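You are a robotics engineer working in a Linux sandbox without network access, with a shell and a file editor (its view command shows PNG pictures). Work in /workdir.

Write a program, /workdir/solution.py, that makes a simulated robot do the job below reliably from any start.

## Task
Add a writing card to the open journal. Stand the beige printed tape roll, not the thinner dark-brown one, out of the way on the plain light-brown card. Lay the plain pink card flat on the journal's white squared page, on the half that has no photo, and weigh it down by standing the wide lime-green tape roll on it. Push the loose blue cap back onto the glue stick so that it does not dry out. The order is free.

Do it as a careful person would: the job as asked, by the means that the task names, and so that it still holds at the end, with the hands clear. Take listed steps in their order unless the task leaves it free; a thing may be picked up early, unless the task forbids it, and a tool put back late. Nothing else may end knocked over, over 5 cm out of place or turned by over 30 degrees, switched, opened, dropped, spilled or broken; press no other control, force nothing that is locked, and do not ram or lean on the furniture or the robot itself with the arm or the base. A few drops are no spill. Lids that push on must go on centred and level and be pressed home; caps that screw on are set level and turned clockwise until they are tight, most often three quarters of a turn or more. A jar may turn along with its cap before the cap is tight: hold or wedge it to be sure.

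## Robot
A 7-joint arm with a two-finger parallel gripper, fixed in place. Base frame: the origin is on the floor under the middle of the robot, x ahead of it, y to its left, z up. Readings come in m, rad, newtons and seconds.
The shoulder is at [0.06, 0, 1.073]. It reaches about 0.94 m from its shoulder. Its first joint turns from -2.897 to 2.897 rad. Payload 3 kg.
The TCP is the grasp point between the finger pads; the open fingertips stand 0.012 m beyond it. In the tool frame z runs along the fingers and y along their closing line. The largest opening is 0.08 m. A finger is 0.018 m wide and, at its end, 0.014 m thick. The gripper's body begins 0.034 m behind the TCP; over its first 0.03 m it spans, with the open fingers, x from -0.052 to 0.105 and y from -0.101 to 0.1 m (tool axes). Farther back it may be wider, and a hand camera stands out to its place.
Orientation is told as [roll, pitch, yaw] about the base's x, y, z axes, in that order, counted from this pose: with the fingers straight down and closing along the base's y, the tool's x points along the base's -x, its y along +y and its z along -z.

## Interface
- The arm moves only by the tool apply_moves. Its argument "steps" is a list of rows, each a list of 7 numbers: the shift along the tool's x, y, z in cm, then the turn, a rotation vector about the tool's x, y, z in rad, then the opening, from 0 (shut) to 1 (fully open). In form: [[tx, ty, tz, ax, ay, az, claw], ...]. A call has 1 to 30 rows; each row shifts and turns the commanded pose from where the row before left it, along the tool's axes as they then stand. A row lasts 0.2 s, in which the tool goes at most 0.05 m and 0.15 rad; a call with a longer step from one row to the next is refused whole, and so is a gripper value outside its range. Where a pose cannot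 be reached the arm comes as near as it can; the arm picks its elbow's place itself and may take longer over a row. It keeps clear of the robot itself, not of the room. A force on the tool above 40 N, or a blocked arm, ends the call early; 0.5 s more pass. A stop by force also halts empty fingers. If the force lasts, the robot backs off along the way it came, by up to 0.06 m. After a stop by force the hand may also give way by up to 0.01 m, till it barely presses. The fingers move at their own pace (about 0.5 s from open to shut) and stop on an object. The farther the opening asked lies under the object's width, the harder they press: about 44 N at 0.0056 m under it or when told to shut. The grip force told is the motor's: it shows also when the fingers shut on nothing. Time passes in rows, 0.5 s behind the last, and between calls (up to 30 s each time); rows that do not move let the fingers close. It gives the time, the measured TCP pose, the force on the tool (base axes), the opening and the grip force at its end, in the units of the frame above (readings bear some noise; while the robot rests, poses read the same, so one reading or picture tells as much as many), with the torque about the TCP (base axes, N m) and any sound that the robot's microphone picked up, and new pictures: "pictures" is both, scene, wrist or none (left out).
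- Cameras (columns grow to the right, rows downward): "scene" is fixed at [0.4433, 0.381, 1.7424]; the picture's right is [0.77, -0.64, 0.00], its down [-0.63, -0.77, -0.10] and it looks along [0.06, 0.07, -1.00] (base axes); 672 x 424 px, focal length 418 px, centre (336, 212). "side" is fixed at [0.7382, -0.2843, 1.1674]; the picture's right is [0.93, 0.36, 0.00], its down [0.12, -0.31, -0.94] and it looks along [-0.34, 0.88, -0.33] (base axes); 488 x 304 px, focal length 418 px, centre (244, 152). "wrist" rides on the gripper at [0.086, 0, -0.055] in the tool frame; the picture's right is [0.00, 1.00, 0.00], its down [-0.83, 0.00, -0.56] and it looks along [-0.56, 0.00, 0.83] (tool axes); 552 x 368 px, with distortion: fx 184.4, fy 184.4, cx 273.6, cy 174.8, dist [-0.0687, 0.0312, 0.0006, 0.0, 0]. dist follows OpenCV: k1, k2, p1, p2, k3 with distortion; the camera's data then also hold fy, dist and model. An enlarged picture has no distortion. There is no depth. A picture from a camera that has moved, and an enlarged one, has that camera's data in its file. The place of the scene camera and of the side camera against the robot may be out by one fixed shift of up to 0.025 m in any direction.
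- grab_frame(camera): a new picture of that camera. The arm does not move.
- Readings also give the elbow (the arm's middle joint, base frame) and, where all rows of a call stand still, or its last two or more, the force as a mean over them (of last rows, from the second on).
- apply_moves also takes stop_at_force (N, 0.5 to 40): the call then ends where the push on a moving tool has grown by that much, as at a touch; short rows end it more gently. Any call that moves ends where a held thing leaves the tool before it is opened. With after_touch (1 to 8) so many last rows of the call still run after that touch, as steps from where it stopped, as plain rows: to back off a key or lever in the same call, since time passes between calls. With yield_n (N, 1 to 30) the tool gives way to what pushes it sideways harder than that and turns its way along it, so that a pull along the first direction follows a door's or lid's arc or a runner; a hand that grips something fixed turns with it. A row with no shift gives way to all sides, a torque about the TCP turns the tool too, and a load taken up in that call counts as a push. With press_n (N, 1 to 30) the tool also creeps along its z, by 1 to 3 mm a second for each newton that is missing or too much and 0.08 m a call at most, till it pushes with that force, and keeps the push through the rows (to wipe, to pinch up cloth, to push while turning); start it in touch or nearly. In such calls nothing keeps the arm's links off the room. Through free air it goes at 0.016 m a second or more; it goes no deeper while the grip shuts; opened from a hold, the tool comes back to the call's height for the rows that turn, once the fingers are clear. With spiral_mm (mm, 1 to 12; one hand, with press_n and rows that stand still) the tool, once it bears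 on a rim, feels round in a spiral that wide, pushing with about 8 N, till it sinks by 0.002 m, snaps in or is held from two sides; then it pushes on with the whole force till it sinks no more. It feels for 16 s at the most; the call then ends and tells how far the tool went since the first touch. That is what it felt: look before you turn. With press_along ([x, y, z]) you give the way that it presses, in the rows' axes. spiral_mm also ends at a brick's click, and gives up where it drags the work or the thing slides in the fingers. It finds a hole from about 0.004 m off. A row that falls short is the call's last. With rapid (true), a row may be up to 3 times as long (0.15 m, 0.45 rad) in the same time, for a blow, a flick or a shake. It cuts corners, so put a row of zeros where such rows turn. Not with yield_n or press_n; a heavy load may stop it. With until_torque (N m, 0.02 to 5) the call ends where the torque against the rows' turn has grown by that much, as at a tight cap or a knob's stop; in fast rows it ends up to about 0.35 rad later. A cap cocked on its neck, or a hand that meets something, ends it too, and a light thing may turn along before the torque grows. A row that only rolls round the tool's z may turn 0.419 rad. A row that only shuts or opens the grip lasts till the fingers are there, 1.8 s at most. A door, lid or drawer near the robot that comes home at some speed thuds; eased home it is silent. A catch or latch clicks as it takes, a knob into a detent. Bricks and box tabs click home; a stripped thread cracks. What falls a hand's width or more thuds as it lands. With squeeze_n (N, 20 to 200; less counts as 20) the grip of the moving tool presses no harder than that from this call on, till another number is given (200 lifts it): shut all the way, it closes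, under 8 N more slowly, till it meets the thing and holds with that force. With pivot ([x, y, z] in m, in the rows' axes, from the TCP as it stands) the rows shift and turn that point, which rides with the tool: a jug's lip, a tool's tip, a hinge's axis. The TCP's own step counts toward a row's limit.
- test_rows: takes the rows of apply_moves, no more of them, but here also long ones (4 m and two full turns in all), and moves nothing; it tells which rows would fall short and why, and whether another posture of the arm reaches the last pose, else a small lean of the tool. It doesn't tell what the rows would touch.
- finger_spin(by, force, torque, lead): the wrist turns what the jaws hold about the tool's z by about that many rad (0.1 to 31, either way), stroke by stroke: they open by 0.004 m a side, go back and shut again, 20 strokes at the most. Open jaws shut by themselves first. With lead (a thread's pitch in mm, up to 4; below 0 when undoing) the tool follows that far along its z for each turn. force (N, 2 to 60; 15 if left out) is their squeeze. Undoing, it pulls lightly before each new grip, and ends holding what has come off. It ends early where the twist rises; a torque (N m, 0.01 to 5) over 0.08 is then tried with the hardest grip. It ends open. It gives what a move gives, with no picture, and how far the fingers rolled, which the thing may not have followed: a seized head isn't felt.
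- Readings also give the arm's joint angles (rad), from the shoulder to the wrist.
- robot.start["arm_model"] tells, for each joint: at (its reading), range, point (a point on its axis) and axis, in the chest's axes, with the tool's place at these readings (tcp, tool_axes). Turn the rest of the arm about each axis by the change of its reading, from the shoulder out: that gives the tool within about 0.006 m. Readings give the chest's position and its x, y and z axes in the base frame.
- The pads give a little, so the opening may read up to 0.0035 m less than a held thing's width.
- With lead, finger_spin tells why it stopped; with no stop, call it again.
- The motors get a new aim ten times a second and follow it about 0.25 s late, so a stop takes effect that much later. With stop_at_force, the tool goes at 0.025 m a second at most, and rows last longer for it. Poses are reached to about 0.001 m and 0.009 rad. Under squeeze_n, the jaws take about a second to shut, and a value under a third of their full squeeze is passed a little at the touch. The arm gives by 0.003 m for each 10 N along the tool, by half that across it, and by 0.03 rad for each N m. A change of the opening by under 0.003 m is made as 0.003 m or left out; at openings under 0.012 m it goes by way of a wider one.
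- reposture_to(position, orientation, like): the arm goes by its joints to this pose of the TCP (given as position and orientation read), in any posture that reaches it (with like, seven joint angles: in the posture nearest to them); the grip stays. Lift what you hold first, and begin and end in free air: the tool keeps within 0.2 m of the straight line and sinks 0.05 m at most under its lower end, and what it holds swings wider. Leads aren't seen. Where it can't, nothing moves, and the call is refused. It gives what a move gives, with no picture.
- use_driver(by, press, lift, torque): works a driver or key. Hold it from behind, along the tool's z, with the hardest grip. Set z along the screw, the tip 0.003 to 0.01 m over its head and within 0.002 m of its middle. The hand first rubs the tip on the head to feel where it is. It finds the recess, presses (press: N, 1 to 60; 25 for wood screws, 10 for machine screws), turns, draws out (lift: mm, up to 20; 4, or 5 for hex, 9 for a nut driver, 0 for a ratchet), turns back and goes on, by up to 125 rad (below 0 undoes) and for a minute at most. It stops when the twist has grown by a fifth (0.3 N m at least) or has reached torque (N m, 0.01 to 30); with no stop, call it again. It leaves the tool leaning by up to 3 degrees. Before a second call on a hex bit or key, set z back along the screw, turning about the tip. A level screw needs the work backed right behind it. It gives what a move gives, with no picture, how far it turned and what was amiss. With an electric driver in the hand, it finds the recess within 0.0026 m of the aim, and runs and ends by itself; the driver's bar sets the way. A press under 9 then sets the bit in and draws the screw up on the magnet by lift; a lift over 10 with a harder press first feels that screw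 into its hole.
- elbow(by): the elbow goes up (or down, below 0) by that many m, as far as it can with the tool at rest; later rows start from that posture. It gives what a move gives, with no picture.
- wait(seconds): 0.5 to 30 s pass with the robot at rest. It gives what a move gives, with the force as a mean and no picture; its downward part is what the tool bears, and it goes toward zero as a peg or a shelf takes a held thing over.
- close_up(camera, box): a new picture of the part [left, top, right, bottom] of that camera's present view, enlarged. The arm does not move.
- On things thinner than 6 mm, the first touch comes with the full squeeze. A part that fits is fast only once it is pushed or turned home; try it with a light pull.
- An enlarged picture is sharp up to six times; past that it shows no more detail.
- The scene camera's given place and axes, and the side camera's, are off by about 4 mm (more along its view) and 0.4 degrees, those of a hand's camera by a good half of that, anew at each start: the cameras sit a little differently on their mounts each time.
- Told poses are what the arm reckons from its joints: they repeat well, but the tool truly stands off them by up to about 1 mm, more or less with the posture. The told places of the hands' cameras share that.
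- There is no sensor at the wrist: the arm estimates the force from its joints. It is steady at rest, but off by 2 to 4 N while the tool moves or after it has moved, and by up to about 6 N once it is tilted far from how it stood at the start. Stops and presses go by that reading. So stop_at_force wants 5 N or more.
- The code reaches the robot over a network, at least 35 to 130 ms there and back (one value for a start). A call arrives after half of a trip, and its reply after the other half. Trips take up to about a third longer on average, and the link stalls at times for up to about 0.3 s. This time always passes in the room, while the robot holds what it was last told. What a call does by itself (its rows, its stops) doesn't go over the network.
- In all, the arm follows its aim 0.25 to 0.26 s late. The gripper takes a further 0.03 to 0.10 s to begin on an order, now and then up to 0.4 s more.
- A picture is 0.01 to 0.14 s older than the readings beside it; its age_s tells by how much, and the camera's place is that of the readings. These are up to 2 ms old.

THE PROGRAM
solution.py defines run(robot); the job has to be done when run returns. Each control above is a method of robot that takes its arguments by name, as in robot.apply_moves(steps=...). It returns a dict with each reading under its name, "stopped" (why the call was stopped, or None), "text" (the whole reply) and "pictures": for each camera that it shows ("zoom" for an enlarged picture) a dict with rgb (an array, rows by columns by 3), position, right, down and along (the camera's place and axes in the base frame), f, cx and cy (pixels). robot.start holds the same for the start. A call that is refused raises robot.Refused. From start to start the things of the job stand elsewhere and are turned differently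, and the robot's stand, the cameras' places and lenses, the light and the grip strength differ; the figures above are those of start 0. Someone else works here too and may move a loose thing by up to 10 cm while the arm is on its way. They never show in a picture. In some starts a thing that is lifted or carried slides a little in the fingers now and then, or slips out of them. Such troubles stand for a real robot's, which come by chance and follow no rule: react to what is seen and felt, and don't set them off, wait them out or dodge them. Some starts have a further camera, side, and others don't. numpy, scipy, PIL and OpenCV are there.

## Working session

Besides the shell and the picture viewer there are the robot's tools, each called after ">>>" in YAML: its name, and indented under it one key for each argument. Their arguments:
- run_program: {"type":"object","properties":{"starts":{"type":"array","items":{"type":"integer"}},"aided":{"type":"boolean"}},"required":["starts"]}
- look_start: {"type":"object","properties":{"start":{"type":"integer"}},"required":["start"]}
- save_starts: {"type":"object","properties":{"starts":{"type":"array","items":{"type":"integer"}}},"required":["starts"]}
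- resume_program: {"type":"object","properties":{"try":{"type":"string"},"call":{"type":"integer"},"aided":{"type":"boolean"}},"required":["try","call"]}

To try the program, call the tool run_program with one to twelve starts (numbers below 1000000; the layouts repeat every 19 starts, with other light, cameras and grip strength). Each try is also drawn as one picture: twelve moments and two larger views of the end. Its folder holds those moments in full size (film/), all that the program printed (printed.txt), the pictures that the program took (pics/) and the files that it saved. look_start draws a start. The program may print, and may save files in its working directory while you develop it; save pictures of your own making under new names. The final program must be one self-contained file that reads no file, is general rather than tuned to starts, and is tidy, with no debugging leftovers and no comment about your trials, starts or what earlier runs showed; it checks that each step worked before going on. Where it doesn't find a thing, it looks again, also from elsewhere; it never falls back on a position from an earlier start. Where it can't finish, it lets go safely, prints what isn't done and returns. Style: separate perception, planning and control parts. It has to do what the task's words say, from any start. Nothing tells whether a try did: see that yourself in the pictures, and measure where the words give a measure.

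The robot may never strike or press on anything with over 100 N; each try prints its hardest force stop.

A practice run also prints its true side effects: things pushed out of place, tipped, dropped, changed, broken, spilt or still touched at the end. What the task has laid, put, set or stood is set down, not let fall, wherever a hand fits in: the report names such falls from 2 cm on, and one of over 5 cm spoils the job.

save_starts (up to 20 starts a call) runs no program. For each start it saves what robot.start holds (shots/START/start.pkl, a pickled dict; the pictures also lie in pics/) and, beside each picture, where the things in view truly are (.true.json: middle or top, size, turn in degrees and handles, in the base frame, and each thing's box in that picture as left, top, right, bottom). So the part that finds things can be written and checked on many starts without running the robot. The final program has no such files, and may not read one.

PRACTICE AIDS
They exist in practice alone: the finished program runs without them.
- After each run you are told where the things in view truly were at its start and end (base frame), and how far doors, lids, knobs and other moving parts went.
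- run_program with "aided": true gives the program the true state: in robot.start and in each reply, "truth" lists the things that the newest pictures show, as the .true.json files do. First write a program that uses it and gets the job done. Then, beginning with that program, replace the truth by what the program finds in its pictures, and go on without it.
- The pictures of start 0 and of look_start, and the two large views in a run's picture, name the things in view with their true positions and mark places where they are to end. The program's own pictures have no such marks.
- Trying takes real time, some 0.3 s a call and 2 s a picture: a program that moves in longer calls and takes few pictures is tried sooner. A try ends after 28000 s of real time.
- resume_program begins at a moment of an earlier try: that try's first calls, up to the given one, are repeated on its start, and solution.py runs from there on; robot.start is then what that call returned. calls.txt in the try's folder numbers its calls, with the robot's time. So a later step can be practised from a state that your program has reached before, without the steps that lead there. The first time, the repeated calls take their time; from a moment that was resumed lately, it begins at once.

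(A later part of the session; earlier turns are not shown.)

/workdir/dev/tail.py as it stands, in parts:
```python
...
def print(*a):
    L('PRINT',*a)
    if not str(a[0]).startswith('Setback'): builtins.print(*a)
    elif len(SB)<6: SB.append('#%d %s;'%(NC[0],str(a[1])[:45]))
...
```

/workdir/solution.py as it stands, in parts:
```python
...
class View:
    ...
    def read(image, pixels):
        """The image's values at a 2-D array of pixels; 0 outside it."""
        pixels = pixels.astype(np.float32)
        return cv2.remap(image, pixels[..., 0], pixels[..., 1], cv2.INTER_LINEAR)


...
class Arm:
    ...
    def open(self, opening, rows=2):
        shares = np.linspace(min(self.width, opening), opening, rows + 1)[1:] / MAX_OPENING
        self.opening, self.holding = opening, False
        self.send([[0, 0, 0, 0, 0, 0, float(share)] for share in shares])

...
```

```bash
cd /workdir && sed -n 195,250p runs/070_start421/log.txt | cut -c1-230; grep -n "def plan_slide" -A75 src/20_plan.py
```

```text
  #169 apply 19 {'stop_at_force': 5} t 222.3 [0.4336, 0.2114, 0.764] F [-1.1, -0.8, 0.5] w 0.0609 q0.4,0.0 stopped in row 6: the force on the tool changed by as much as was asked; the commanded pose now lies 
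   TRUE pink jour [0.464, 0.151, 0.75] 139.0 0
  #170 apply 24  t 227.8 [0.4624, 0.1489, 0.776] F [0.2, -0.4, -0.3] w 0.0609 q0.3,0.1  
  #171 apply 7  t 229.8 [0.463, 0.1483, 0.9052] F [-1.5, 0.8, -1.1] w 0.0609 q0.4,0.2  
  #172 SEE pink card [0.4629 0.1506 0.7503] 48.4 score 0.00  err [-1.1 -0.4]
  slide 3 [0.4629 0.1506 0.7503 0.8455] [0.4906 0.0908 0.7503 0.824 ] [ 4.71 -0.17  0.06 12.  ] 0.5
  #174 apply 1  t 231.3 [0.4616, 0.1545, 0.9052] F [0.9, -0.3, 0.1] w 0.0609 q0.4,0.2  
  #175 apply 6  t 233.1 [0.4614, 0.1539, 0.7973] F [0.2, -0.8, 1.4] w 0.0609 q0.4,0.1  
  #176 SEE pink card [0.4631 0.1503 0.7503] 48.5 score 0.00  err [-0.9 -0.7]
  #177 apply 8 {'stop_at_force': 6} t 235.4 [0.4618, 0.1534, 0.7692] F [0.6, -0.4, 1.1] w 0.0609 q0.3,0.1  
  #178 apply 30 {'stop_at_force': 5} t 239.0 [0.4607, 0.1543, 0.7639] F [-1.1, -0.4, 0.9] w 0.0609 q0.3,0.1 stopped in row 15: the force on the tool changed by as much as was asked; the commanded pose now lie 
  #179 apply 18 {'stop_at_force': 5} t 240.3 [0.4607, 0.1543, 0.7639] F [-0.5, -0.1, -0.7] w 0.0609 q0.3,0.1 stopped in row 3: the force on the tool changed by as much as was asked; the commanded pose now lies 
   TRUE pink jour [0.494, 0.09, 0.75] 137.0 0
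  #180 apply 25  t 245.9 [0.491, 0.0901, 0.7762] F [0.5, -0.2, -0.4] w 0.0609 q0.3,0.1  
  #181 apply 7  t 247.9 [0.4905, 0.0908, 0.905] F [0.6, -1.7, 0.6] w 0.0609 q0.4,0.2  
  #182 SEE pink card [0.4925 0.0892 0.7503] 47.0 score 0.00  err [-1.5 -0.8]
  slide 2 [0.4925 0.0892 0.7503 0.8202] [0.5192 0.0303 0.7503 0.8006] [ 4.71 -0.17  0.06 12.  ] 0.2
  #184 apply 1  t 249.2 [0.4917, 0.0922, 0.9045] F [-1.2, -1.3, 0.9] w 0.0609 q0.4,0.2  
  #185 apply 6  t 251.0 [0.4905, 0.091, 0.7982] F [-0.8, -0.4, 0.5] w 0.0609 q0.3,0.1  
  #186 SEE pink card [0.493  0.0892 0.7503] 47.1 score 0.00  err [-1.  -0.8]
  #187 apply 8 {'stop_at_force': 6} t 253.4 [0.4924, 0.093, 0.7696] F [0.8, 0.2, 1.1] w 0.0609 q0.3,0.1  
  #188 apply 30 {'stop_at_force': 5} t 257.3 [0.4911, 0.0929, 0.764] F [0.2, -1.1, 0.3] w 0.0609 q0.3,0.1 stopped in row 17: the force on the tool changed by as much as was asked; the commanded pose now lie 
  #189 apply 19 {'stop_at_force': 5} t 259.0 [0.4915, 0.0927, 0.7645] F [0.5, -0.6, 0.8] w 0.0609 q0.3,0.1 stopped in row 6: the force on the tool changed by as much as was asked; the commanded pose now lies 
  #190 apply 24  t 260.0 [0.4918, 0.0923, 0.7642] F [0.4, -0.8, 0.7] w 0.0609 q0.3,0.1 stopped in row 2: the force on the tool passed its limit at 40 N (the readings are from after the st 
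  #191 apply 8  t 262.2 [0.492, 0.0922, 0.9048] F [0.2, -1.6, 0.8] w 0.0609 q0.3,0.2  
  #192 SEE pink card [0.493  0.0893 0.7503] 47.0 score 0.00  err [-1.  -0.7]
  slide 2 [0.493  0.0893 0.7503 0.8208] [0.5194 0.0303 0.7503 0.8009] [ 4.71 -0.17  0.06 12.  ] 0.2
  #194 apply 1  t 263.4 [0.4919, 0.0925, 0.9043] F [0.8, -1.7, 0.9] w 0.0609 q0.3,0.2  
  #195 apply 6  t 265.2 [0.4914, 0.0929, 0.7982] F [-0.1, -0.2, -0.2] w 0.0609 q0.3,0.1  
  #196 SEE pink card [0.4928 0.0889 0.7503] 47.0 score 0.00  err [-1.2 -1.1]
  #197 apply 8 {'stop_at_force': 6} t 267.6 [0.4918, 0.0923, 0.7688] F [0.4, -1.3, 1.4] w 0.0609 q0.3,0.1  
  #198 apply 30 {'stop_at_force': 5} t 271.6 [0.4911, 0.0918, 0.7638] F [-0.4, -1.7, 2.0] w 0.0609 q0.3,0.1 stopped in row 17: the force on the tool changed by as much as was asked; the commanded pose now lie 
  #199 apply 18 {'stop_at_force': 5} t 273.2 [0.4911, 0.0918, 0.7638] F [-0.5, -0.1, 0.1] w 0.0609 q0.3,0.1 stopped in row 5: the force on the tool changed by as much as was asked; the commanded pose now lies 
   TRUE pink jour [0.522, 0.031, 0.75] 136.0 0
  #200 apply 24  t 278.6 [0.52, 0.0303, 0.7756] F [-0.3, -0.2, -0.6] w 0.0609 q0.2,0.1  
  #201 apply 7  t 280.6 [0.5188, 0.0305, 0.9052] F [0.4, -1.7, -0.4] w 0.0609 q0.3,0.2  
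  #202 SEE pink card [0.5212 0.0306 0.7503] 46.1 score 0.00  err [-0.8 -0.4]
  slide 1 [0.5212 0.0306 0.7503 0.8053] [ 0.5458 -0.0287  0.7503  0.781 ] [ 4.71 -0.17  0.06 12.  ] 0.0
  #204 apply 1  t 281.8 [0.5205, 0.0338, 0.9053] F [-1.1, -1.5, 0.2] w 0.0609 q0.3,0.2  
  #205 apply 6  t 283.5 [0.5196, 0.034, 0.7974] F [-0.2, -0.9, 0.6] w 0.0609 q0.2,0.1  
  #206 SEE pink card [0.5206 0.03   0.7503] 46.1 score 0.00  err [-1.4 -1. ]
  #207 apply 8 {'stop_at_force': 6} t 285.9 [0.5198, 0.0343, 0.769] F [0.3, 0.1, -0.5] w 0.0609 q0.2,0.1  
  #208 apply 30 {'stop_at_force': 5} t 290.2 [0.52, 0.0342, 0.764] F [-0.1, -0.5, -0.3] w 0.0609 q0.2,0.1 stopped in row 19: the force on the tool changed by as much as was asked; the commanded pose now lie 
  #209 apply 19 {'stop_at_force': 5} t 291.9 [0.52, 0.0342, 0.764] F [-0.3, -0.1, 0.7] w 0.0609 q0.2,0.1 stopped in row 5: the force on the tool changed by as much as was asked; the commanded pose now lies 
   TRUE pink jour [0.548, -0.03, 0.75] 135.0 0
  #210 apply 24  t 297.4 [0.5459, -0.0293, 0.7759] F [0.7, -0.1, 0.3] w 0.0609 q0.2,0.1  
  #211 apply 7  t 299.4 [0.5456, -0.0284, 0.9051] F [-0.4, -0.4, 0.1] w 0.0609 q0.2,0.1  
  #212 SEE pink card [ 0.547  -0.0308  0.7503] 44.5 score 0.99  err [-1.  -0.8]
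pinch_card
  #213 apply 9  t 302.1 [0.4854, -0.0921, 0.9701] F [-0.3, -0.1, 0.9] w 0.0398 q0.1,0.0  
  #214 repos 0  t 305.1 [0.4852, -0.0918, 0.971] F [-3.2, -0.6, -3.4] w 0.0398 q-0.2,1.7  
  #215 apply 4  t 306.6 [0.4843, -0.0913, 0.8208] F [-1.5, 0.7, -4.0] w 0.0398 q-0.1,1.7  
  #216 SEE pink card [ 0.5462 -0.0312  0.7503] 44.1 score 0.99  err [-1.8 -1.2]
  #217 apply 4  t 308.2 [0.4851, -0.0907, 0.7505] F [-1.5, 0.4, -2.5] w 0.0398 q-0.1,1.7  
  #218 apply 13 {'stop_at_force': 6} t 311.4 [0.5198, -0.0568, 0.7504] F [-2.1, -0.1, -4.0] w 0.0398 q-0.0,1.8  
  #219 apply 3 {'squeeze_n': 40} t 312.8 [0.52, -0.0568, 0.7505] F [-2.1, -1.2, -3.8] w 0.0003 q-0.0,1.8  
371:def plan_slide(model, card, goals, edge, obstacles, clutter):
372-    """The best strokes that slide the card to one of the goals; or None.
373-
374-    The card keeps off the obstacles, and as far as it can off what clutter(points) rates as not bare."""
375-    outline = rim(CARD_LENGTH, CARD_WIDTH)[0]
376-    card_box = [((-CARD_LENGTH / 2, -CARD_WIDTH / 2, -0.01), (CARD_LENGTH / 2, CARD_WIDTH / 2, 0.01))]
377-    wanted = min(0.012, clearance([Pose(card.position, turn(card.yaw * UP))], card_box, obstacles) - 0.001)
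378-    best = (math.inf, None)
379-    for route in sorted(card_routes(card, goals), key=route_length):
380-        if route_length(route) >= best[0]:
381-            break
382-        inside, rate = (route[:, :3] - edge.point) @ edge.inward, max(map(turn_rate, route, route[1:]))
383-        if rate > max(grip.turn_rate for grip in CARD_GRIPS) or np.any(inside[1:-1] < 0.035):
384-            continue
385-        places = subdivide(route, 0.015)
386-        room = clearance([Pose(*frame) for frame in zip(places[:, :3], turn(places[:, 3:] * UP))], card_box, obstacles)
387-        cost = route_length(route) * (1 + 6 * clutter(placed(outline, places[:, :3], places[:, 3])).mean()) \
388-            + 0.003 * rate + 30 * max(0, wanted - room)
389-        strokes, places = [], subdivide(route, STROKE_LENGTH)
390-        for start, end in zip(places, places[1:]):
391-            if cost < best[0]:
392-                effort, stroke = plan_stroke(model, start, end, obstacles)
393-                cost += effort
394-                strokes.append(stroke)
395-        if cost < best[0]:
396-            best = (cost, strokes)
397-    return best[1]
398-
399-
400-def plan_lay(place, side, length):
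401-    """Poses that lay down a card which stands out of the fingers by a length.
402-
403-    At the first, its far edge is on the ground; there the fingers open wide. Along the others, the
404-    lower finger lets the near edge down and draws out from under it."""
405-    middle, yaw, forward = place.position, place.yaw, heading(place.yaw)
406-    axes = pitched(yaw, LAY_PITCH, side)
407-    poses = [Pose(middle + (CARD_LENGTH / 2 - LAY_SHORT) * forward + 0.001 * UP - length * axes[:, 2], axes)]
408-    for degrees, ahead, height in LET_DOWN:
409-        axes = pitched(yaw, math.radians(degrees), side)
410-        tip = middle + (ahead - CARD_LENGTH / 2) * forward + height * UP
411-        poses.append(Pose(tip - FINGERTIP * axes[:, 2] + side * MAX_OPENING / 2 * axes[:, 1], axes))
412-    return poses
```

```bash
cd /workdir && cmp solution.py dev/clean_v4.py && grep -n -i -E "truth|open\(.*['\"]|pickle|json|debug|trial|earlier|aided|start [0-9]|TODO|XXX|imwrite" solution.py | grep -v "arm.open\|def open" ; python3 -m pyflakes solution.py 2>&1 | head; python3 - <<'E'
import ast,re
src=open('/workdir/solution.py').read()
t=ast.parse(src)
names=[n.name for n in ast.walk(t) if isinstance(n,(ast.FunctionDef,ast.ClassDef))]
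names+=[x.id for n in t.body if isinstance(n,ast.Assign) for tg in n.targets for x in ast.walk(tg) if isinstance(x,ast.Name)]
print('unused:',[n for n in set(names) if len(re.findall(r'\b'+n+r'\b',src))<2])
E
```

```text
python3.13: No module named pyflakes
unused: []
```

>>> run_program:
  starts: [1046,1047,1048,1049,1050,1051,1052,1053,1054,1055,1056,1057]
  aided: false

```text
start 1046: the program ran to its end; ended at 319 s after 231 calls; force stops 0; side effects: none; picture: runs/071_start1046/film.png
truly, at the start (base frame, m): vintage label tape roll middle [0.451, 0.713, 0.767], turned -31.0 degrees; kraft journalling card middle [0.327, 0.509, 0.75], turned -103.0 degrees; pink journalling card middle [0.363, 0.333, 0.75], turned -77.0 degrees; squared page lower half top [0.471, 0.699, 0.754], turned 2.0 degrees; wide lime tape roll middle [0.209, 0.731, 0.766], turned 157.0 degrees; glue stick middle [0.757, 0.387, 0.79], turned 154.0 degrees; black journal pen middle [0.106, 0.547, 0.755], turned 2.0 degrees; pen cap middle [0.16, 0.549, 0.756], turned 2.0 degrees; meadow sticker photo middle [0.077, 0.616, 0.751], turned 0.0 degrees; beach sticker photo middle [-0.007, 0.616, 0.751], turned 0.0 degrees; sticker liner board middle [0.035, 0.68, 0.751], turned 0.0 degrees; floral washi strip middle [0.08, 0.692, 0.751], turned 1.0 degrees
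truly, at the end (base frame, m): vintage label tape roll middle [0.327, 0.511, 0.763], turned -30.0 degrees; kraft journalling card middle [0.327, 0.509, 0.75], turned -103.0 degrees; pink journalling card middle [0.47, 0.7, 0.755], turned 0.0 degrees; squared page lower half top [0.471, 0.699, 0.754], turned 2.0 degrees; wide lime tape roll middle [0.469, 0.699, 0.771], turned 135.0 degrees; glue stick middle [0.757, 0.387, 0.79], turned 154.0 degrees; glue cap middle [0.757, 0.387, 0.829], turned -11.0 degrees; double-sided tape roll middle [0.838, 0.588, 0.754], turned -93.0 degrees; small kraft tape roll middle [0.723, 0.66, 0.756], turned -78.0 degrees; playground photo middle [0.808, 0.661, 0.751], its own corners [[0.78, 0.599, 0.751], [0.856, 0.613, 0.751], [0.835, 0.723, 0.751], [0.76, 0.709, 0.751]], 100% lying open; botanical book page middle [0.828, 0.658, 0.75], its own corners [[0.79, 0.57, 0.75], [0.908, 0.605, 0.75], [0.866, 0.747, 0.75], [0.748, 0.712, 0.75]], 100% lying open; bead page marker middle [0.537, 0.643, 0.755], turned to 0.4 degrees (shut -100.0, open 100.0); bead page marker middle [0.521, 0.642, 0.755], turned to 0.4 degrees (shut -100.0, open 100.0); black tape roll middle [0.717, 0.719, 0.756], turned -125.0 degrees; navy tape roll middle [0.794, 0.715, 0.757], turned 16.0 degrees; poem page middle [0.906, 0.685, 0.751], its own corners [[0.795, 0.633, 0.751], [0.935, 0.566, 0.75], [1.015, 0.737, 0.763], [0.878, 0.805, 0.75]], 100% lying open
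truly, parts that move: bead page marker turns from -100 (shut) to 100 (open) degrees: 0.4 at the start, 0.4 to 0.4 on the way, 0.4 at the end; bead page marker turns from -100 (shut) to 100 (open) degrees: 0.4 at the start, 0.4 to 0.4 on the way, 0.4 at the end; squared page turns from 0 (shut) to 180 (open) degrees: 180 at the start, 180 to 180 on the way, 180 at the end; journal front cover turns from 0 (shut) to 180 (open) degrees: 180 at the start, 180 to 180 on the way, 180 at the end; checked page turns from 0 (shut) to 180 (open) degrees: -0 at the start, -0 to -0 on the way, -0 at the end; tea-stained page turns from 0 (shut) to 180 (open) degrees: -0 at the start, -0 to -0 on the way, -0 at the end; blue page turns from 0 (shut) to 180 (open) degrees: -0 at the start, -0 to -0 on the way, -0 at the end; wallet flap turns from 179 (shut) to 0 (open) degrees: -0 at the start, -0 to -0 on the way, -0 at the end
Setback: the lime roll has moved
All done.

start 1047: the program ran to its end; ended at 292 s after 202 calls; force stops 0; side effects: none; picture: runs/071_start1047/film.png
truly, at the start (base frame, m): vintage label tape roll middle [0.649, -0.458, 0.767], turned 104.0 degrees; kraft journalling card middle [0.313, -0.299, 0.75], turned 146.0 degrees; pink journalling card middle [0.264, -0.472, 0.75], turned 47.0 degrees; squared page lower half top [0.649, -0.471, 0.754], turned -88.0 degrees; wide lime tape roll middle [0.681, -0.209, 0.766], turned 67.0 degrees; glue stick middle [0.209, -0.78, 0.79], turned 90.0 degrees; black journal pen middle [0.497, -0.106, 0.755], turned -88.0 degrees; pen cap middle [0.499, -0.16, 0.756], turned -88.0 degrees; meadow sticker photo middle [0.566, -0.077, 0.751], turned -90.0 degrees; beach sticker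 photo middle [0.566, 0.007, 0.751], turned -90.0 degrees; sticker liner board middle [0.63, -0.035, 0.751], turned -90.0 degrees; floral washi strip middle [0.642, -0.08, 0.751], turned -89.0 degrees; vintage washi strip middle [0.642, 0.01, 0.751], turned -88.0 degrees; star washi strip middle [0.678, -0.08, 0.751], turned -91.0 degrees; navy washi strip middle [0.678, 0.01, 0.751], turned -90.0 degrees; word sticker middle [0.724, -0.09, 0.751], turned -90.0 degrees
truly, at the end (base frame, m): vintage label tape roll middle [0.313, -0.301, 0.763], turned 92.0 degrees; kraft journalling card middle [0.313, -0.299, 0.75], turned 146.0 degrees; pink journalling card middle [0.65, -0.468, 0.755], turned 90.0 degrees; squared page lower half top [0.649, -0.471, 0.754], turned -88.0 degrees; wide lime tape roll middle [0.649, -0.47, 0.771], turned 33.0 degrees; glue stick middle [0.209, -0.779, 0.79], turned 91.0 degrees; glue cap middle [0.209, -0.779, 0.829], turned -107.0 degrees; double-sided tape roll middle [0.538, -0.838, 0.754], turned 177.0 degrees; small kraft tape roll middle [0.61, -0.723, 0.756], turned -168.0 degrees; playground photo middle [0.611, -0.808, 0.751], its own corners [[0.549, -0.781, 0.751], [0.563, -0.856, 0.751], [0.673, -0.835, 0.751], [0.659, -0.76, 0.751]], 100% lying open; botanical book page middle [0.608, -0.828, 0.75], its own corners [[0.52, -0.79, 0.75], [0.555, -0.908, 0.75], [0.697, -0.866, 0.75], [0.662, -0.748, 0.75]], 100% lying open
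truly, parts that move: bead page marker turns from -100 (shut) to 100 (open) degrees: 0.4 at the start, 0.4 to 0.4 on the way, 0.4 at the end; bead page marker turns from -100 (shut) to 100 (open) degrees: 0.4 at the start, 0.4 to 0.4 on the way, 0.4 at the end; bead page marker turns from -100 (shut) to 100 (open) degrees: 0.4 at the start, 0.4 to 0.4 on the way, 0.4 at the end; squared page turns from 0 (shut) to 180 (open) degrees: 180 at the start, 180 to 180 on the way, 180 at the end; journal front cover turns from 0 (shut) to 180 (open) degrees: 180 at the start, 180 to 180 on the way, 180 at the end; checked page turns from 0 (shut) to 180 (open) degrees: -0 at the start, -0 to -0 on the way, -0 at the end; tea-stained page turns from 0 (shut) to 180 (open) degrees: -0 at the start, -0 to -0 on the way, -0 at the end; blue page turns from 0 (shut) to 180 (open) degrees: -0 at the start, -0 to -0 on the way, -0 at the end
All done.

start 1048: the program ran to its end; ended at 409 s after 279 calls; force stops 0; side effects: none; picture: runs/071_start1048/film.png
truly, at the start (base frame, m): vintage label tape roll middle [0.631, 0.505, 0.767], turned -54.0 degrees; kraft journalling card middle [0.302, 0.394, 0.75], turned 59.0 degrees; pink journalling card middle [0.405, 0.268, 0.75], turned 140.0 degrees; squared page lower half top [0.651, 0.48, 0.754], turned -43.0 degrees; wide lime tape roll middle [0.488, 0.687, 0.766], turned 112.0 degrees; glue stick middle [0.774, -0.098, 0.79], turned 30.0 degrees; pen cap middle [0.324, 0.594, 0.756], turned -43.0 degrees; black journal pen middle [0.285, 0.63, 0.755], turned -43.0 degrees
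truly, at the end (base frame, m): vintage label tape roll middle [0.302, 0.394, 0.763], turned -38.0 degrees; kraft journalling card middle [0.302, 0.394, 0.75], turned 59.0 degrees; pink journalling card middle [0.65, 0.482, 0.755], turned 135.0 degrees; squared page lower half top [0.651, 0.48, 0.754], turned -43.0 degrees; wide lime tape roll middle [0.648, 0.48, 0.771], turned 93.0 degrees; glue stick middle [0.774, -0.097, 0.79], turned 30.0 degrees; glue cap middle [0.774, -0.097, 0.829], turned -71.0 degrees; double-sided tape roll middle [0.832, 0.141, 0.754], turned -138.0 degrees; botanical book page middle [0.874, 0.198, 0.75], its own corners [[0.785, 0.162, 0.75], [0.893, 0.104, 0.75], [0.963, 0.234, 0.75], [0.856, 0.293, 0.75]], 100% lying open; playground photo middle [0.862, 0.215, 0.751], its own corners [[0.799, 0.19, 0.751], [0.862, 0.147, 0.751], [0.925, 0.239, 0.751], [0.862, 0.282, 0.751]], 100% lying open; poem page middle [0.949, 0.162, 0.751], its own corners [[0.833, 0.204, 0.751], [0.884, 0.057, 0.75], [1.062, 0.121, 0.763], [1.013, 0.267, 0.75]], 100% lying open; small kraft tape roll middle [0.802, 0.274, 0.756], turned -123.0 degrees; navy tape roll middle [0.89, 0.262, 0.757], turned -29.0 degrees; charcoal tape roll middle [0.936, 0.241, 0.761], turned 18.0 degrees; peach paper sheet middle [0.949, 0.231, 0.75], its own corners [[0.844, 0.195, 0.75], [0.959, 0.121, 0.75], [1.053, 0.267, 0.75], [0.938, 0.341, 0.75]], 100% lying open; scalloped note card middle [0.947, 0.26, 0.751], its own corners [[0.908, 0.262, 0.751], [0.964, 0.226, 0.751], [0.985, 0.259, 0.75], [0.929, 0.294, 0.751]], 100% lying open
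truly, parts that move: squared page turns from 0 (shut) to 180 (open) degrees: 180 at the start, 180 to 180 on the way, 180 at the end; journal front cover turns from 0 (shut) to 180 (open) degrees: 180 at the start, 180 to 180 on the way, 180 at the end; checked page turns from 0 (shut) to 180 (open) degrees: -0 at the start, -0 to -0 on the way, -0 at the end; tea-stained page turns from 0 (shut) to 180 (open) degrees: -0 at the start, -0 to -0 on the way, -0 at the end; blue page turns from 0 (shut) to 180 (open) degrees: -0 at the start, -0 to -0 on the way, -0 at the end; bead page marker turns from -100 (shut) to 100 (open) degrees: 0.4 at the start, 0.4 to 0.4 on the way, 0.4 at the end; bead page marker turns from -100 (shut) to 100 (open) degrees: 0.4 at the start, 0.4 to 0.4 on the way, 0.4 at the end; wallet flap turns from 179 (shut) to 0 (open) degrees: -0 at the start, -0 to -0 on the way, -0 at the end
All done.

start 1049: the program ran to its end; ended at 348 s after 224 calls; force stops 0; side effects: none; picture: runs/071_start1049/film.png
truly, at the start (base frame, m): vintage label tape roll middle [0.485, 0.699, 0.767], turned 112.0 degrees; kraft journalling card middle [0.322, 0.464, 0.75], turned 156.0 degrees; pink journalling card middle [0.44, 0.406, 0.75], turned 154.0 degrees; squared page lower half top [0.471, 0.699, 0.754], turned 2.0 degrees; wide lime tape roll middle [0.209, 0.731, 0.766], turned 157.0 degrees; glue stick middle [0.726, 0.291, 0.79], turned -9.0 degrees; black journal pen middle [0.106, 0.547, 0.755], turned 2.0 degrees; beach sticker photo middle [-0.007, 0.616, 0.751], turned 0.0 degrees; meadow sticker photo middle [0.077, 0.616, 0.751], turned 0.0 degrees; pen cap middle [0.16, 0.549, 0.756], turned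 2.0 degrees; sticker liner board middle [0.035, 0.68, 0.751], turned 0.0 degrees; vintage washi strip middle [-0.01, 0.692, 0.751], turned 2.0 degrees; floral washi strip middle [0.08, 0.692, 0.751], turned 1.0 degrees; cream journalling card middle [-0.115, 0.69, 0.75], turned 4.0 degrees; navy washi strip middle [-0.01, 0.728, 0.751], turned 0.0 degrees; star washi strip middle [0.08, 0.728, 0.751], turned -1.0 degrees
truly, at the end (base frame, m): vintage label tape roll middle [0.323, 0.464, 0.763], turned 113.0 degrees; kraft journalling card middle [0.322, 0.464, 0.75], turned 156.0 degrees; pink journalling card middle [0.469, 0.7, 0.755], turned -180.0 degrees; squared page lower half top [0.471, 0.699, 0.754], turned 2.0 degrees; wide lime tape roll middle [0.47, 0.699, 0.771], turned 137.0 degrees; glue stick middle [0.726, 0.291, 0.79], turned -9.0 degrees; glue cap middle [0.726, 0.291, 0.829], turned -32.0 degrees; double-sided tape roll middle [0.838, 0.588, 0.754], turned -93.0 degrees; small kraft tape roll middle [0.723, 0.66, 0.756], turned -78.0 degrees; bead page marker middle [0.537, 0.643, 0.755], turned to 0.4 degrees (shut -100.0, open 100.0); bead page marker middle [0.521, 0.642, 0.755], turned to 0.4 degrees (shut -100.0, open 100.0); playground photo middle [0.808, 0.661, 0.751], its own corners [[0.78, 0.599, 0.751], [0.856, 0.613, 0.751], [0.835, 0.723, 0.751], [0.76, 0.709, 0.751]], 100% lying open; botanical book page middle [0.828, 0.658, 0.75], its own corners [[0.79, 0.57, 0.75], [0.908, 0.605, 0.75], [0.866, 0.747, 0.75], [0.748, 0.712, 0.75]], 100% lying open
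truly, parts that move: squared page turns from 0 (shut) to 180 (open) degrees: 180 at the start, 180 to 180 on the way, 180 at the end; journal front cover turns from 0 (shut) to 180 (open) degrees: 180 at the start, 180 to 180 on the way, 180 at the end; checked page turns from 0 (shut) to 180 (open) degrees: -0 at the start, -0 to -0 on the way, -0 at the end; tea-stained page turns from 0 (shut) to 180 (open) degrees: -0 at the start, -0 to -0 on the way, -0 at the end; blue page turns from 0 (shut) to 180 (open) degrees: -0 at the start, -0 to -0 on the way, -0 at the end; wallet flap turns from 179 (shut) to 0 (open) degrees: -0 at the start, -0 to -0 on the way, -0 at the end; bead page marker turns from -100 (shut) to 100 (open) degrees: 0.4 at the start, 0.4 to 0.4 on the way, 0.4 at the end; bead page marker turns from -100 (shut) to 100 (open) degrees: 0.4 at the start, 0.4 to 0.4 on the way, 0.4 at the end
All done.

start 1050: the program ran to its end; ended at 306 s after 216 calls; force stops 0; side effects: none; picture: runs/071_start1050/film.png
truly, at the start (base frame, m): vintage label tape roll middle [0.412, 0.708, 0.767], turned -35.0 degrees; kraft journalling card middle [0.241, 0.489, 0.75], turned -21.0 degrees; pink journalling card middle [0.383, 0.389, 0.75], turned 48.0 degrees; squared page lower half top [0.421, 0.699, 0.754], turned 2.0 degrees; wide lime tape roll middle [0.159, 0.731, 0.766], turned 157.0 degrees; glue stick middle [0.632, 0.278, 0.79], turned -156.0 degrees; pen cap middle [0.11, 0.549, 0.756], turned 2.0 degrees; black journal pen middle [0.056, 0.547, 0.755], turned 2.0 degrees; meadow sticker photo middle [0.027, 0.616, 0.751], turned 0.0 degrees; floral washi strip middle [0.03, 0.692, 0.751], turned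 1.0 degrees; beach sticker photo middle [-0.057, 0.616, 0.751], turned 0.0 degrees; sticker liner board middle [-0.015, 0.68, 0.751], turned 0.0 degrees; star washi strip middle [0.03, 0.728, 0.751], turned -1.0 degrees; vintage washi strip middle [-0.06, 0.692, 0.751], turned 2.0 degrees; word sticker middle [0.04, 0.774, 0.751], turned 0.0 degrees; navy washi strip middle [-0.06, 0.728, 0.751], turned 0.0 degrees
truly, at the end (base frame, m): vintage label tape roll middle [0.242, 0.49, 0.763], turned -29.0 degrees; kraft journalling card middle [0.241, 0.489, 0.75], turned -21.0 degrees; pink journalling card middle [0.422, 0.7, 0.755], turned 0.0 degrees; squared page lower half top [0.421, 0.699, 0.754], turned 2.0 degrees; wide lime tape roll middle [0.422, 0.699, 0.771], turned 137.0 degrees; glue stick middle [0.632, 0.278, 0.79], turned -156.0 degrees; glue cap middle [0.632, 0.278, 0.829], turned -21.0 degrees; double-sided tape roll middle [0.788, 0.588, 0.754], turned -93.0 degrees; bead page marker middle [0.487, 0.643, 0.755], turned to 0.4 degrees (shut -100.0, open 100.0); bead page marker middle [0.471, 0.642, 0.755], turned to 0.4 degrees (shut -100.0, open 100.0); small kraft tape roll middle [0.673, 0.66, 0.756], turned -78.0 degrees
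truly, parts that move: bead page marker turns from -100 (shut) to 100 (open) degrees: 0.4 at the start, 0.4 to 0.4 on the way, 0.4 at the end; bead page marker turns from -100 (shut) to 100 (open) degrees: 0.4 at the start, 0.4 to 0.4 on the way, 0.4 at the end; squared page turns from 0 (shut) to 180 (open) degrees: 180 at the start, 180 to 180 on the way, 180 at the end; journal front cover turns from 0 (shut) to 180 (open) degrees: 180 at the start, 180 to 180 on the way, 180 at the end; checked page turns from 0 (shut) to 180 (open) degrees: -0 at the start, -0 to -0 on the way, -0 at the end; tea-stained page turns from 0 (shut) to 180 (open) degrees: -0 at the start, -0 to -0 on the way, -0 at the end; blue page turns from 0 (shut) to 180 (open) degrees: -0 at the start, -0 to -0 on the way, -0 at the end; bead page marker turns from -100 (shut) to 100 (open) degrees: 0.4 at the start, 0.4 to 0.4 on the way, 0.4 at the end
All done.

start 1051: the program ran to its end; ended at 318 s after 235 calls; force stops 0; side effects: none; picture: runs/071_start1051/film.png
truly, at the start (base frame, m): vintage label tape roll middle [0.671, -0.399, 0.767], turned -7.0 degrees; kraft journalling card middle [0.431, -0.242, 0.75], turned 106.0 degrees; pink journalling card middle [0.32, -0.307, 0.75], turned 177.0 degrees; squared page lower half top [0.649, -0.421, 0.754], turned -88.0 degrees; wide lime tape roll middle [0.681, -0.159, 0.766], turned 67.0 degrees; glue stick middle [0.296, -0.636, 0.79], turned -10.0 degrees; pen cap middle [0.499, -0.11, 0.756], turned -88.0 degrees; black journal pen middle [0.497, -0.056, 0.755], turned -88.0 degrees; bead page marker middle [0.592, -0.471, 0.755], turned to 0.4 degrees (shut -100.0, open 100.0)
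truly, at the end (base frame, m): vintage label tape roll middle [0.431, -0.241, 0.763], turned -6.0 degrees; kraft journalling card middle [0.431, -0.242, 0.75], turned 106.0 degrees; pink journalling card middle [0.65, -0.42, 0.755], turned 90.0 degrees; squared page lower half top [0.649, -0.421, 0.754], turned -88.0 degrees; wide lime tape roll middle [0.649, -0.42, 0.771], turned 46.0 degrees; glue stick middle [0.31, -0.632, 0.79], turned -7.0 degrees; glue cap middle [0.31, -0.632, 0.829], turned -84.0 degrees; double-sided tape roll middle [0.538, -0.788, 0.754], turned 177.0 degrees; bead page marker middle [0.593, -0.488, 0.755], turned to 0.4 degrees (shut -100.0, open 100.0); bead page marker middle [0.592, -0.471, 0.755], turned to 0.4 degrees (shut -100.0, open 100.0); small kraft tape roll middle [0.61, -0.673, 0.756], turned -168.0 degrees; playground photo middle [0.611, -0.758, 0.751], its own corners [[0.549, -0.731, 0.751], [0.563, -0.806, 0.751], [0.673, -0.785, 0.751], [0.659, -0.71, 0.751]], 100% lying open; botanical book page middle [0.608, -0.778, 0.75], its own corners [[0.52, -0.74, 0.75], [0.555, -0.858, 0.75], [0.697, -0.816, 0.75], [0.662, -0.698, 0.75]], 100% lying open; black tape roll middle [0.669, -0.667, 0.756], turned 145.0 degrees; navy tape roll middle [0.665, -0.744, 0.757], turned -74.0 degrees; tea-stained page middle [0.708, -0.52, 0.756], turned to -0.0 degrees (shut 0.0, open 180.0)
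truly, parts that move: bead page marker turns from -100 (shut) to 100 (open) degrees: 0.4 at the start, 0.4 to 0.4 on the way, 0.4 at the end; bead page marker turns from -100 (shut) to 100 (open) degrees: 0.4 at the start, 0.4 to 0.4 on the way, 0.4 at the end; bead page marker turns from -100 (shut) to 100 (open) degrees: 0.4 at the start, 0.4 to 0.4 on the way, 0.4 at the end; squared page turns from 0 (shut) to 180 (open) degrees: 180 at the start, 180 to 180.1 on the way, 180 at the end; journal front cover turns from 0 (shut) to 180 (open) degrees: 180 at the start, 180 to 180 on the way, 180 at the end; checked page turns from 0 (shut) to 180 (open) degrees: -0 at the start, -0 to -0 on the way, -0 at the end; tea-stained page turns from 0 (shut) to 180 (open) degrees: -0 at the start, -0 to -0 on the way, -0 at the end; blue page turns from 0 (shut) to 180 (open) degrees: -0 at the start, -0 to -0 on the way, -0 at the end
The glue stick clings to a finger.
All done.

start 1052: the program ran to its end; ended at 380 s after 267 calls; force stops 0; side effects: none; picture: runs/071_start1052/film.png
truly, at the start (base frame, m): vintage label tape roll middle [0.667, -0.455, 0.767], turned -166.0 degrees; kraft journalling card middle [0.362, -0.337, 0.75], turned -72.0 degrees; pink journalling card middle [0.342, -0.545, 0.75], turned -39.0 degrees; squared page lower half top [0.649, -0.471, 0.754], turned -88.0 degrees; wide lime tape roll middle [0.681, -0.209, 0.766], turned 67.0 degrees; glue stick middle [0.243, -0.613, 0.79], turned -158.0 degrees
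truly, at the end (base frame, m): vintage label tape roll middle [0.363, -0.337, 0.763], turned -177.0 degrees; kraft journalling card middle [0.362, -0.337, 0.75], turned -72.0 degrees; pink journalling card middle [0.65, -0.468, 0.755], turned -90.0 degrees; squared page lower half top [0.649, -0.471, 0.754], turned -88.0 degrees; wide lime tape roll middle [0.649, -0.468, 0.771], turned 33.0 degrees; glue stick middle [0.243, -0.613, 0.79], turned -157.0 degrees; glue cap middle [0.243, -0.613, 0.829], turned -103.0 degrees; bead page marker middle [0.593, -0.537, 0.755], turned to 0.4 degrees (shut -100.0, open 100.0); bead page marker middle [0.592, -0.521, 0.755], turned to 0.4 degrees (shut -100.0, open 100.0); double-sided tape roll middle [0.538, -0.838, 0.754], turned 177.0 degrees; small kraft tape roll middle [0.61, -0.723, 0.756], turned -168.0 degrees
truly, parts that move: bead page marker turns from -100 (shut) to 100 (open) degrees: 0.4 at the start, 0.4 to 0.4 on the way, 0.4 at the end; bead page marker turns from -100 (shut) to 100 (open) degrees: 0.4 at the start, 0.4 to 0.4 on the way, 0.4 at the end; checked page turns from 0 (shut) to 180 (open) degrees: -0 at the start, -0 to -0 on the way, -0 at the end; tea-stained page turns from 0 (shut) to 180 (open) degrees: -0 at the start, -0 to -0 on the way, -0 at the end; blue page turns from 0 (shut) to 180 (open) degrees: -0 at the start, -0 to -0 on the way, -0 at the end; squared page turns from 0 (shut) to 180 (open) degrees: 180 at the start, 180 to 180 on the way, 180 at the end; journal front cover turns from 0 (shut) to 180 (open) degrees: 180 at the start, 180 to 180 on the way, 180 at the end; wallet flap turns from 179 (shut) to 0 (open) degrees: -0 at the start, -0 to -0 on the way, -0 at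 the end
Setback: the beige roll has moved
Setback: the robot refused reposture_to: it found no way there; nothing moved
All done.

start 1053: the program ran to its end; ended at 335 s after 235 calls; force stops 0; side effects: none; picture: runs/071_start1053/film.png
truly, at the start (base frame, m): vintage label tape roll middle [0.645, -0.479, 0.767], turned -175.0 degrees; kraft journalling card middle [0.431, -0.295, 0.75], turned -37.0 degrees; pink journalling card middle [0.348, -0.492, 0.75], turned 73.0 degrees; squared page lower half top [0.649, -0.471, 0.754], turned -88.0 degrees; wide lime tape roll middle [0.681, -0.209, 0.766], turned 67.0 degrees; glue stick middle [0.253, -0.621, 0.79], turned -94.0 degrees; glue cap middle [0.44, -0.66, 0.764], turned -90.0 degrees
truly, at the end (base frame, m): vintage label tape roll middle [0.43, -0.297, 0.763], turned -174.0 degrees; kraft journalling card middle [0.431, -0.295, 0.75], turned -37.0 degrees; pink journalling card middle [0.65, -0.469, 0.755], turned 90.0 degrees; squared page lower half top [0.649, -0.471, 0.754], turned -88.0 degrees; wide lime tape roll middle [0.649, -0.47, 0.771], turned 33.0 degrees; glue stick middle [0.253, -0.621, 0.79], turned -94.0 degrees; glue cap middle [0.253, -0.621, 0.829], turned -89.0 degrees; bead page marker middle [0.593, -0.537, 0.755], turned to 0.4 degrees (shut -100.0, open 100.0); bead page marker middle [0.592, -0.521, 0.755], turned to 0.4 degrees (shut -100.0, open 100.0); double-sided tape roll middle [0.538, -0.838, 0.754], turned 177.0 degrees; small kraft tape roll middle [0.61, -0.723, 0.756], turned -168.0 degrees
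truly, parts that move: bead page marker turns from -100 (shut) to 100 (open) degrees: 0.4 at the start, 0.4 to 0.4 on the way, 0.4 at the end; squared page turns from 0 (shut) to 180 (open) degrees: 180 at the start, 180 to 180 on the way, 180 at the end; journal front cover turns from 0 (shut) to 180 (open) degrees: 180 at the start, 180 to 180 on the way, 180 at the end; checked page turns from 0 (shut) to 180 (open) degrees: -0 at the start, -0 to -0 on the way, -0 at the end; tea-stained page turns from 0 (shut) to 180 (open) degrees: -0 at the start, -0 to -0 on the way, -0 at the end; blue page turns from 0 (shut) to 180 (open) degrees: -0 at the start, -0 to -0 on the way, -0 at the end; bead page marker turns from -100 (shut) to 100 (open) degrees: 0.4 at the start, 0.4 to 0.4 on the way, 0.4 at the end; bead page marker turns from -100 (shut) to 100 (open) degrees: 0.4 at the start, 0.4 to 0.4 on the way, 0.4 at the end
All done.

start 1054: the program ran to its end; ended at 455 s after 298 calls; force stops 0; side effects: none; picture: runs/071_start1054/film.png
truly, at the start (base frame, m): vintage label tape roll middle [0.597, 0.552, 0.767], turned 152.0 degrees; kraft journalling card middle [0.228, 0.458, 0.75], turned -107.0 degrees; pink journalling card middle [0.327, 0.315, 0.75], turned 86.0 degrees; squared page lower half top [0.58, 0.551, 0.754], turned -43.0 degrees; wide lime tape roll middle [0.417, 0.758, 0.766], turned 112.0 degrees; glue stick middle [0.637, -0.063, 0.79], turned -111.0 degrees; pen cap middle [0.254, 0.664, 0.756], turned -43.0 degrees; black journal pen middle [0.214, 0.701, 0.755], turned -43.0 degrees; meadow sticker photo middle [0.242, 0.77, 0.751], turned -45.0 degrees; beach sticker photo middle [0.183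, 0.83, 0.751], turned -45.0 degrees; floral washi strip middle [0.298, 0.822, 0.751], turned -44.0 degrees; sticker liner board middle [0.258, 0.845, 0.751], turned -45.0 degrees
truly, at the end (base frame, m): vintage label tape roll middle [0.228, 0.458, 0.763], turned 176.0 degrees; kraft journalling card middle [0.228, 0.458, 0.75], turned -107.0 degrees; pink journalling card middle [0.579, 0.554, 0.755], turned 135.0 degrees; squared page lower half top [0.58, 0.551, 0.754], turned -43.0 degrees; wide lime tape roll middle [0.58, 0.555, 0.771], turned 94.0 degrees; glue stick middle [0.637, -0.062, 0.79], turned -111.0 degrees; glue cap middle [0.637, -0.062, 0.829], turned -80.0 degrees; double-sided tape roll middle [0.761, 0.212, 0.754], turned -138.0 degrees; botanical book page middle [0.803, 0.269, 0.75], its own corners [[0.714, 0.233, 0.75], [0.822, 0.175, 0.75], [0.893, 0.305, 0.75], [0.785, 0.364, 0.75]], 100% lying open; playground photo middle [0.791, 0.286, 0.751], its own corners [[0.728, 0.261, 0.751], [0.791, 0.218, 0.751], [0.854, 0.31, 0.751], [0.791, 0.353, 0.751]], 100% lying open; poem page middle [0.878, 0.233, 0.751], its own corners [[0.762, 0.275, 0.751], [0.814, 0.128, 0.75], [0.991, 0.192, 0.763], [0.942, 0.338, 0.75]], 100% lying open
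truly, parts that move: squared page turns from 0 (shut) to 180 (open) degrees: 180 at the start, 180 to 180.1 on the way, 180 at the end; journal front cover turns from 0 (shut) to 180 (open) degrees: 180 at the start, 180 to 180 on the way, 180 at the end; checked page turns from 0 (shut) to 180 (open) degrees: -0 at the start, -0 to -0 on the way, -0 at the end; tea-stained page turns from 0 (shut) to 180 (open) degrees: -0 at the start, -0 to -0 on the way, -0 at the end; blue page turns from 0 (shut) to 180 (open) degrees: -0 at the start, -0 to -0 on the way, -0 at the end; bead page marker turns from -100 (shut) to 100 (open) degrees: 0.4 at the start, 0.4 to 0.4 on the way, 0.4 at the end; bead page marker turns from -100 (shut) to 100 (open) degrees: 0.4 at the start, 0.4 to 0.4 on the way, 0.4 at the end; wallet flap turns from 179 (shut) to 0 (open) degrees: -0 at the start, -0 to -0 on the way, -0 at the end
All done.

start 1055: the program ran to its end; ended at 1145 s after 918 calls; force stops 0; side effects: tape vintage on the floor; tape vintage was dropped, not set down; picture: runs/071_start1055/film.png
truly, at the start (base frame, m): vintage label tape roll middle [0.48, 0.678, 0.767], turned -7.0 degrees; kraft journalling card middle [0.286, 0.458, 0.75], turned 129.0 degrees; pink journalling card middle [0.415, 0.345, 0.75], turned -33.0 degrees; squared page lower half top [0.471, 0.699, 0.754], turned 2.0 degrees; wide lime tape roll middle [0.209, 0.731, 0.766], turned 157.0 degrees; glue stick middle [0.579, 0.323, 0.79], turned -175.0 degrees; pen cap middle [0.16, 0.549, 0.756], turned 2.0 degrees; black journal pen middle [0.106, 0.547, 0.755], turned 2.0 degrees; glue cap middle [0.66, 0.49, 0.764], turned 0.0 degrees; meadow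 sticker photo middle [0.077, 0.616, 0.751], turned 0.0 degrees
truly, at the end (base frame, m): vintage label tape roll middle [0.841, 0.197, 0.012], turned -63.0 degrees; kraft journalling card middle [0.286, 0.458, 0.75], turned 129.0 degrees; pink journalling card middle [0.473, 0.696, 0.755], turned 2.0 degrees; squared page lower half top [0.476, 0.695, 0.754], turned 4.0 degrees; wide lime tape roll middle [0.473, 0.692, 0.771], turned 138.0 degrees; glue stick middle [0.58, 0.324, 0.79], turned -175.0 degrees; glue cap middle [0.58, 0.324, 0.829], turned -51.0 degrees; bead page marker middle [0.529, 0.639, 0.755], turned to 0.4 degrees (shut -100.0, open 100.0); bead page marker middle [0.544, 0.641, 0.755], turned to 0.4 degrees (shut -100.0, open 100.0); small kraft tape roll middle [0.723, 0.66, 0.756], turned -78.0 degrees; double-sided tape roll middle [0.838, 0.588, 0.754], turned -93.0 degrees
truly, parts that move: squared page turns from 0 (shut) to 180 (open) degrees: 180 at the start, 180 to 180.1 on the way, 180 at the end; journal front cover turns from 0 (shut) to 180 (open) degrees: 180 at the start, 180 to 180 on the way, 180 at the end; checked page turns from 0 (shut) to 180 (open) degrees: -0 at the start, -0.1 to -0 on the way, -0.1 at the end; tea-stained page turns from 0 (shut) to 180 (open) degrees: -0 at the start, -0 to -0 on the way, -0 at the end; blue page turns from 0 (shut) to 180 (open) degrees: -0 at the start, -0 to -0 on the way, -0 at the end; wallet flap turns from 179 (shut) to 0 (open) degrees: -0 at the start, -0 to -0 on the way, -0 at the end; bead page marker turns from -100 (shut) to 100 (open) degrees: 0.4 at the start, -4 to 0.4 on the way, 0.4 at the end; bead page marker turns from -100 (shut) to 100 (open) degrees: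 0.4 at the start, 0.4 to 0.4 on the way, 0.4 at the end
Setback: the brown card has moved
Setback: the brown card has moved
Setback: the beige roll has moved
Setback: it slipped out of the fingers
Setback: the brown card has moved
Setback: it slipped out of the fingers
Setback: the brown card has moved
Setback: the brown card has moved
Setback: it slipped out of the fingers
Setback: the brown card has moved
Setback: the brown card has moved
Setback: the brown card has moved
Setback: the brown card has moved
Setback: the beige roll is nowhere to be seen
Setback: the arm fell short of its aim
Setback: the beige roll is nowhere to be seen
Setback: the beige roll is nowhere to be seen
Setback: the beige roll is nowhere to be seen
Not done: stand the beige tape roll on the light-brown card

start 1056: the program ran to its end; ended at 290 s after 209 calls; force stops 0; side effects: none; picture: runs/071_start1056/film.png
truly, at the start (base frame, m): vintage label tape roll middle [0.44, 0.679, 0.767], turned 4.0 degrees; kraft journalling card middle [0.243, 0.448, 0.75], turned -141.0 degrees; pink journalling card middle [0.354, 0.379, 0.75], turned -8.0 degrees; squared page lower half top [0.421, 0.699, 0.754], turned 2.0 degrees; wide lime tape roll middle [0.159, 0.731, 0.766], turned 157.0 degrees; glue stick middle [0.725, 0.286, 0.79], turned -111.0 degrees; pen cap middle [0.11, 0.549, 0.756], turned 2.0 degrees; glue cap middle [0.61, 0.49, 0.764], turned 0.0 degrees; black journal pen middle [0.056, 0.547, 0.755], turned 2.0 degrees; squared page middle [0.421, 0.755, 0.754], turned to 180.0 degrees (shut 0.0, open 180.0); journal front cover middle [0.42, 0.755, 0.752], turned to 180.0 degrees (shut 0.0, open 180.0)
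truly, at the end (base frame, m): vintage label tape roll middle [0.243, 0.449, 0.763], turned 11.0 degrees; kraft journalling card middle [0.243, 0.448, 0.75], turned -141.0 degrees; pink journalling card middle [0.421, 0.7, 0.755], turned 0.0 degrees; squared page lower half top [0.421, 0.699, 0.754], turned 2.0 degrees; wide lime tape roll middle [0.419, 0.7, 0.771], turned 137.0 degrees; glue stick middle [0.726, 0.287, 0.79], turned -112.0 degrees; glue cap middle [0.726, 0.287, 0.829], turned -19.0 degrees; double-sided tape roll middle [0.788, 0.588, 0.754], turned -93.0 degrees; small kraft tape roll middle [0.673, 0.66, 0.756], turned -78.0 degrees; playground photo middle [0.758, 0.661, 0.751], its own corners [[0.73, 0.599, 0.751], [0.806, 0.613, 0.751], [0.785, 0.723, 0.751], [0.71, 0.709, 0.751]], 100% lying open; botanical book page middle [0.778, 0.658, 0.75], its own corners [[0.74, 0.57, 0.75], [0.858, 0.605, 0.75], [0.816, 0.747, 0.75], [0.698, 0.712, 0.75]], 100% lying open; bead page marker middle [0.487, 0.643, 0.755], turned to 0.4 degrees (shut -100.0, open 100.0)
truly, parts that move: squared page turns from 0 (shut) to 180 (open) degrees: 180 at the start, 180 to 180 on the way, 180 at the end; journal front cover turns from 0 (shut) to 180 (open) degrees: 180 at the start, 180 to 180 on the way, 180 at the end; checked page turns from 0 (shut) to 180 (open) degrees: -0 at the start, -0 to -0 on the way, -0 at the end; tea-stained page turns from 0 (shut) to 180 (open) degrees: -0 at the start, -0 to -0 on the way, -0 at the end; blue page turns from 0 (shut) to 180 (open) degrees: -0 at the start, -0 to -0 on the way, -0 at the end; bead page marker turns from -100 (shut) to 100 (open) degrees: 0.4 at the start, 0.4 to 0.4 on the way, 0.4 at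 the end; bead page marker turns from -100 (shut) to 100 (open) degrees: 0.4 at the start, 0.4 to 0.4 on the way, 0.4 at the end; wallet flap turns from 179 (shut) to 0 (open) degrees: -0 at the start, -0 to -0 on the way, -0 at the end
All done.

start 1057: the program ran to its end; ended at 307 s after 222 calls; force stops 0; side effects: none; picture: runs/071_start1057/film.png
truly, at the start (base frame, m): vintage label tape roll middle [0.4, 0.698, 0.767], turned -172.0 degrees; kraft journalling card middle [0.258, 0.447, 0.75], turned -95.0 degrees; pink journalling card middle [0.352, 0.417, 0.75], turned 179.0 degrees; squared page lower half top [0.421, 0.699, 0.754], turned 2.0 degrees; wide lime tape roll middle [0.159, 0.731, 0.766], turned 157.0 degrees; glue stick middle [0.53, 0.357, 0.79], turned 154.0 degrees
truly, at the end (base frame, m): vintage label tape roll middle [0.259, 0.449, 0.763], turned -172.0 degrees; kraft journalling card middle [0.257, 0.446, 0.75], turned -95.0 degrees; pink journalling card middle [0.419, 0.7, 0.755], turned -180.0 degrees; squared page lower half top [0.421, 0.699, 0.754], turned 2.0 degrees; wide lime tape roll middle [0.42, 0.702, 0.771], turned 137.0 degrees; glue stick middle [0.529, 0.357, 0.79], turned 154.0 degrees; glue cap middle [0.529, 0.357, 0.829], turned -5.0 degrees; bead page marker middle [0.471, 0.642, 0.755], turned to 0.4 degrees (shut -100.0, open 100.0); bead page marker middle [0.487, 0.643, 0.755], turned to 0.4 degrees (shut -100.0, open 100.0); small kraft tape roll middle [0.673, 0.66, 0.756], turned -78.0 degrees; double-sided tape roll middle [0.788, 0.588, 0.754], turned -93.0 degrees
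truly, parts that move: bead page marker turns from -100 (shut) to 100 (open) degrees: 0.4 at the start, 0.4 to 0.4 on the way, 0.4 at the end; bead page marker turns from -100 (shut) to 100 (open) degrees: 0.4 at the start, 0.4 to 0.4 on the way, 0.4 at the end; squared page turns from 0 (shut) to 180 (open) degrees: 180 at the start, 180 to 180 on the way, 180 at the end; journal front cover turns from 0 (shut) to 180 (open) degrees: 180 at the start, 180 to 180 on the way, 180 at the end; checked page turns from 0 (shut) to 180 (open) degrees: -0 at the start, -0 to -0 on the way, -0 at the end; tea-stained page turns from 0 (shut) to 180 (open) degrees: -0 at the start, -0 to -0 on the way, -0 at the end; blue page turns from 0 (shut) to 180 (open) degrees: -0 at the start, -0 to -0 on the way, -0 at the end; wallet flap turns from 179 (shut) to 0 (open) degrees: -0 at the start, -0 to -0 on the way, -0 at the end
All done.
```

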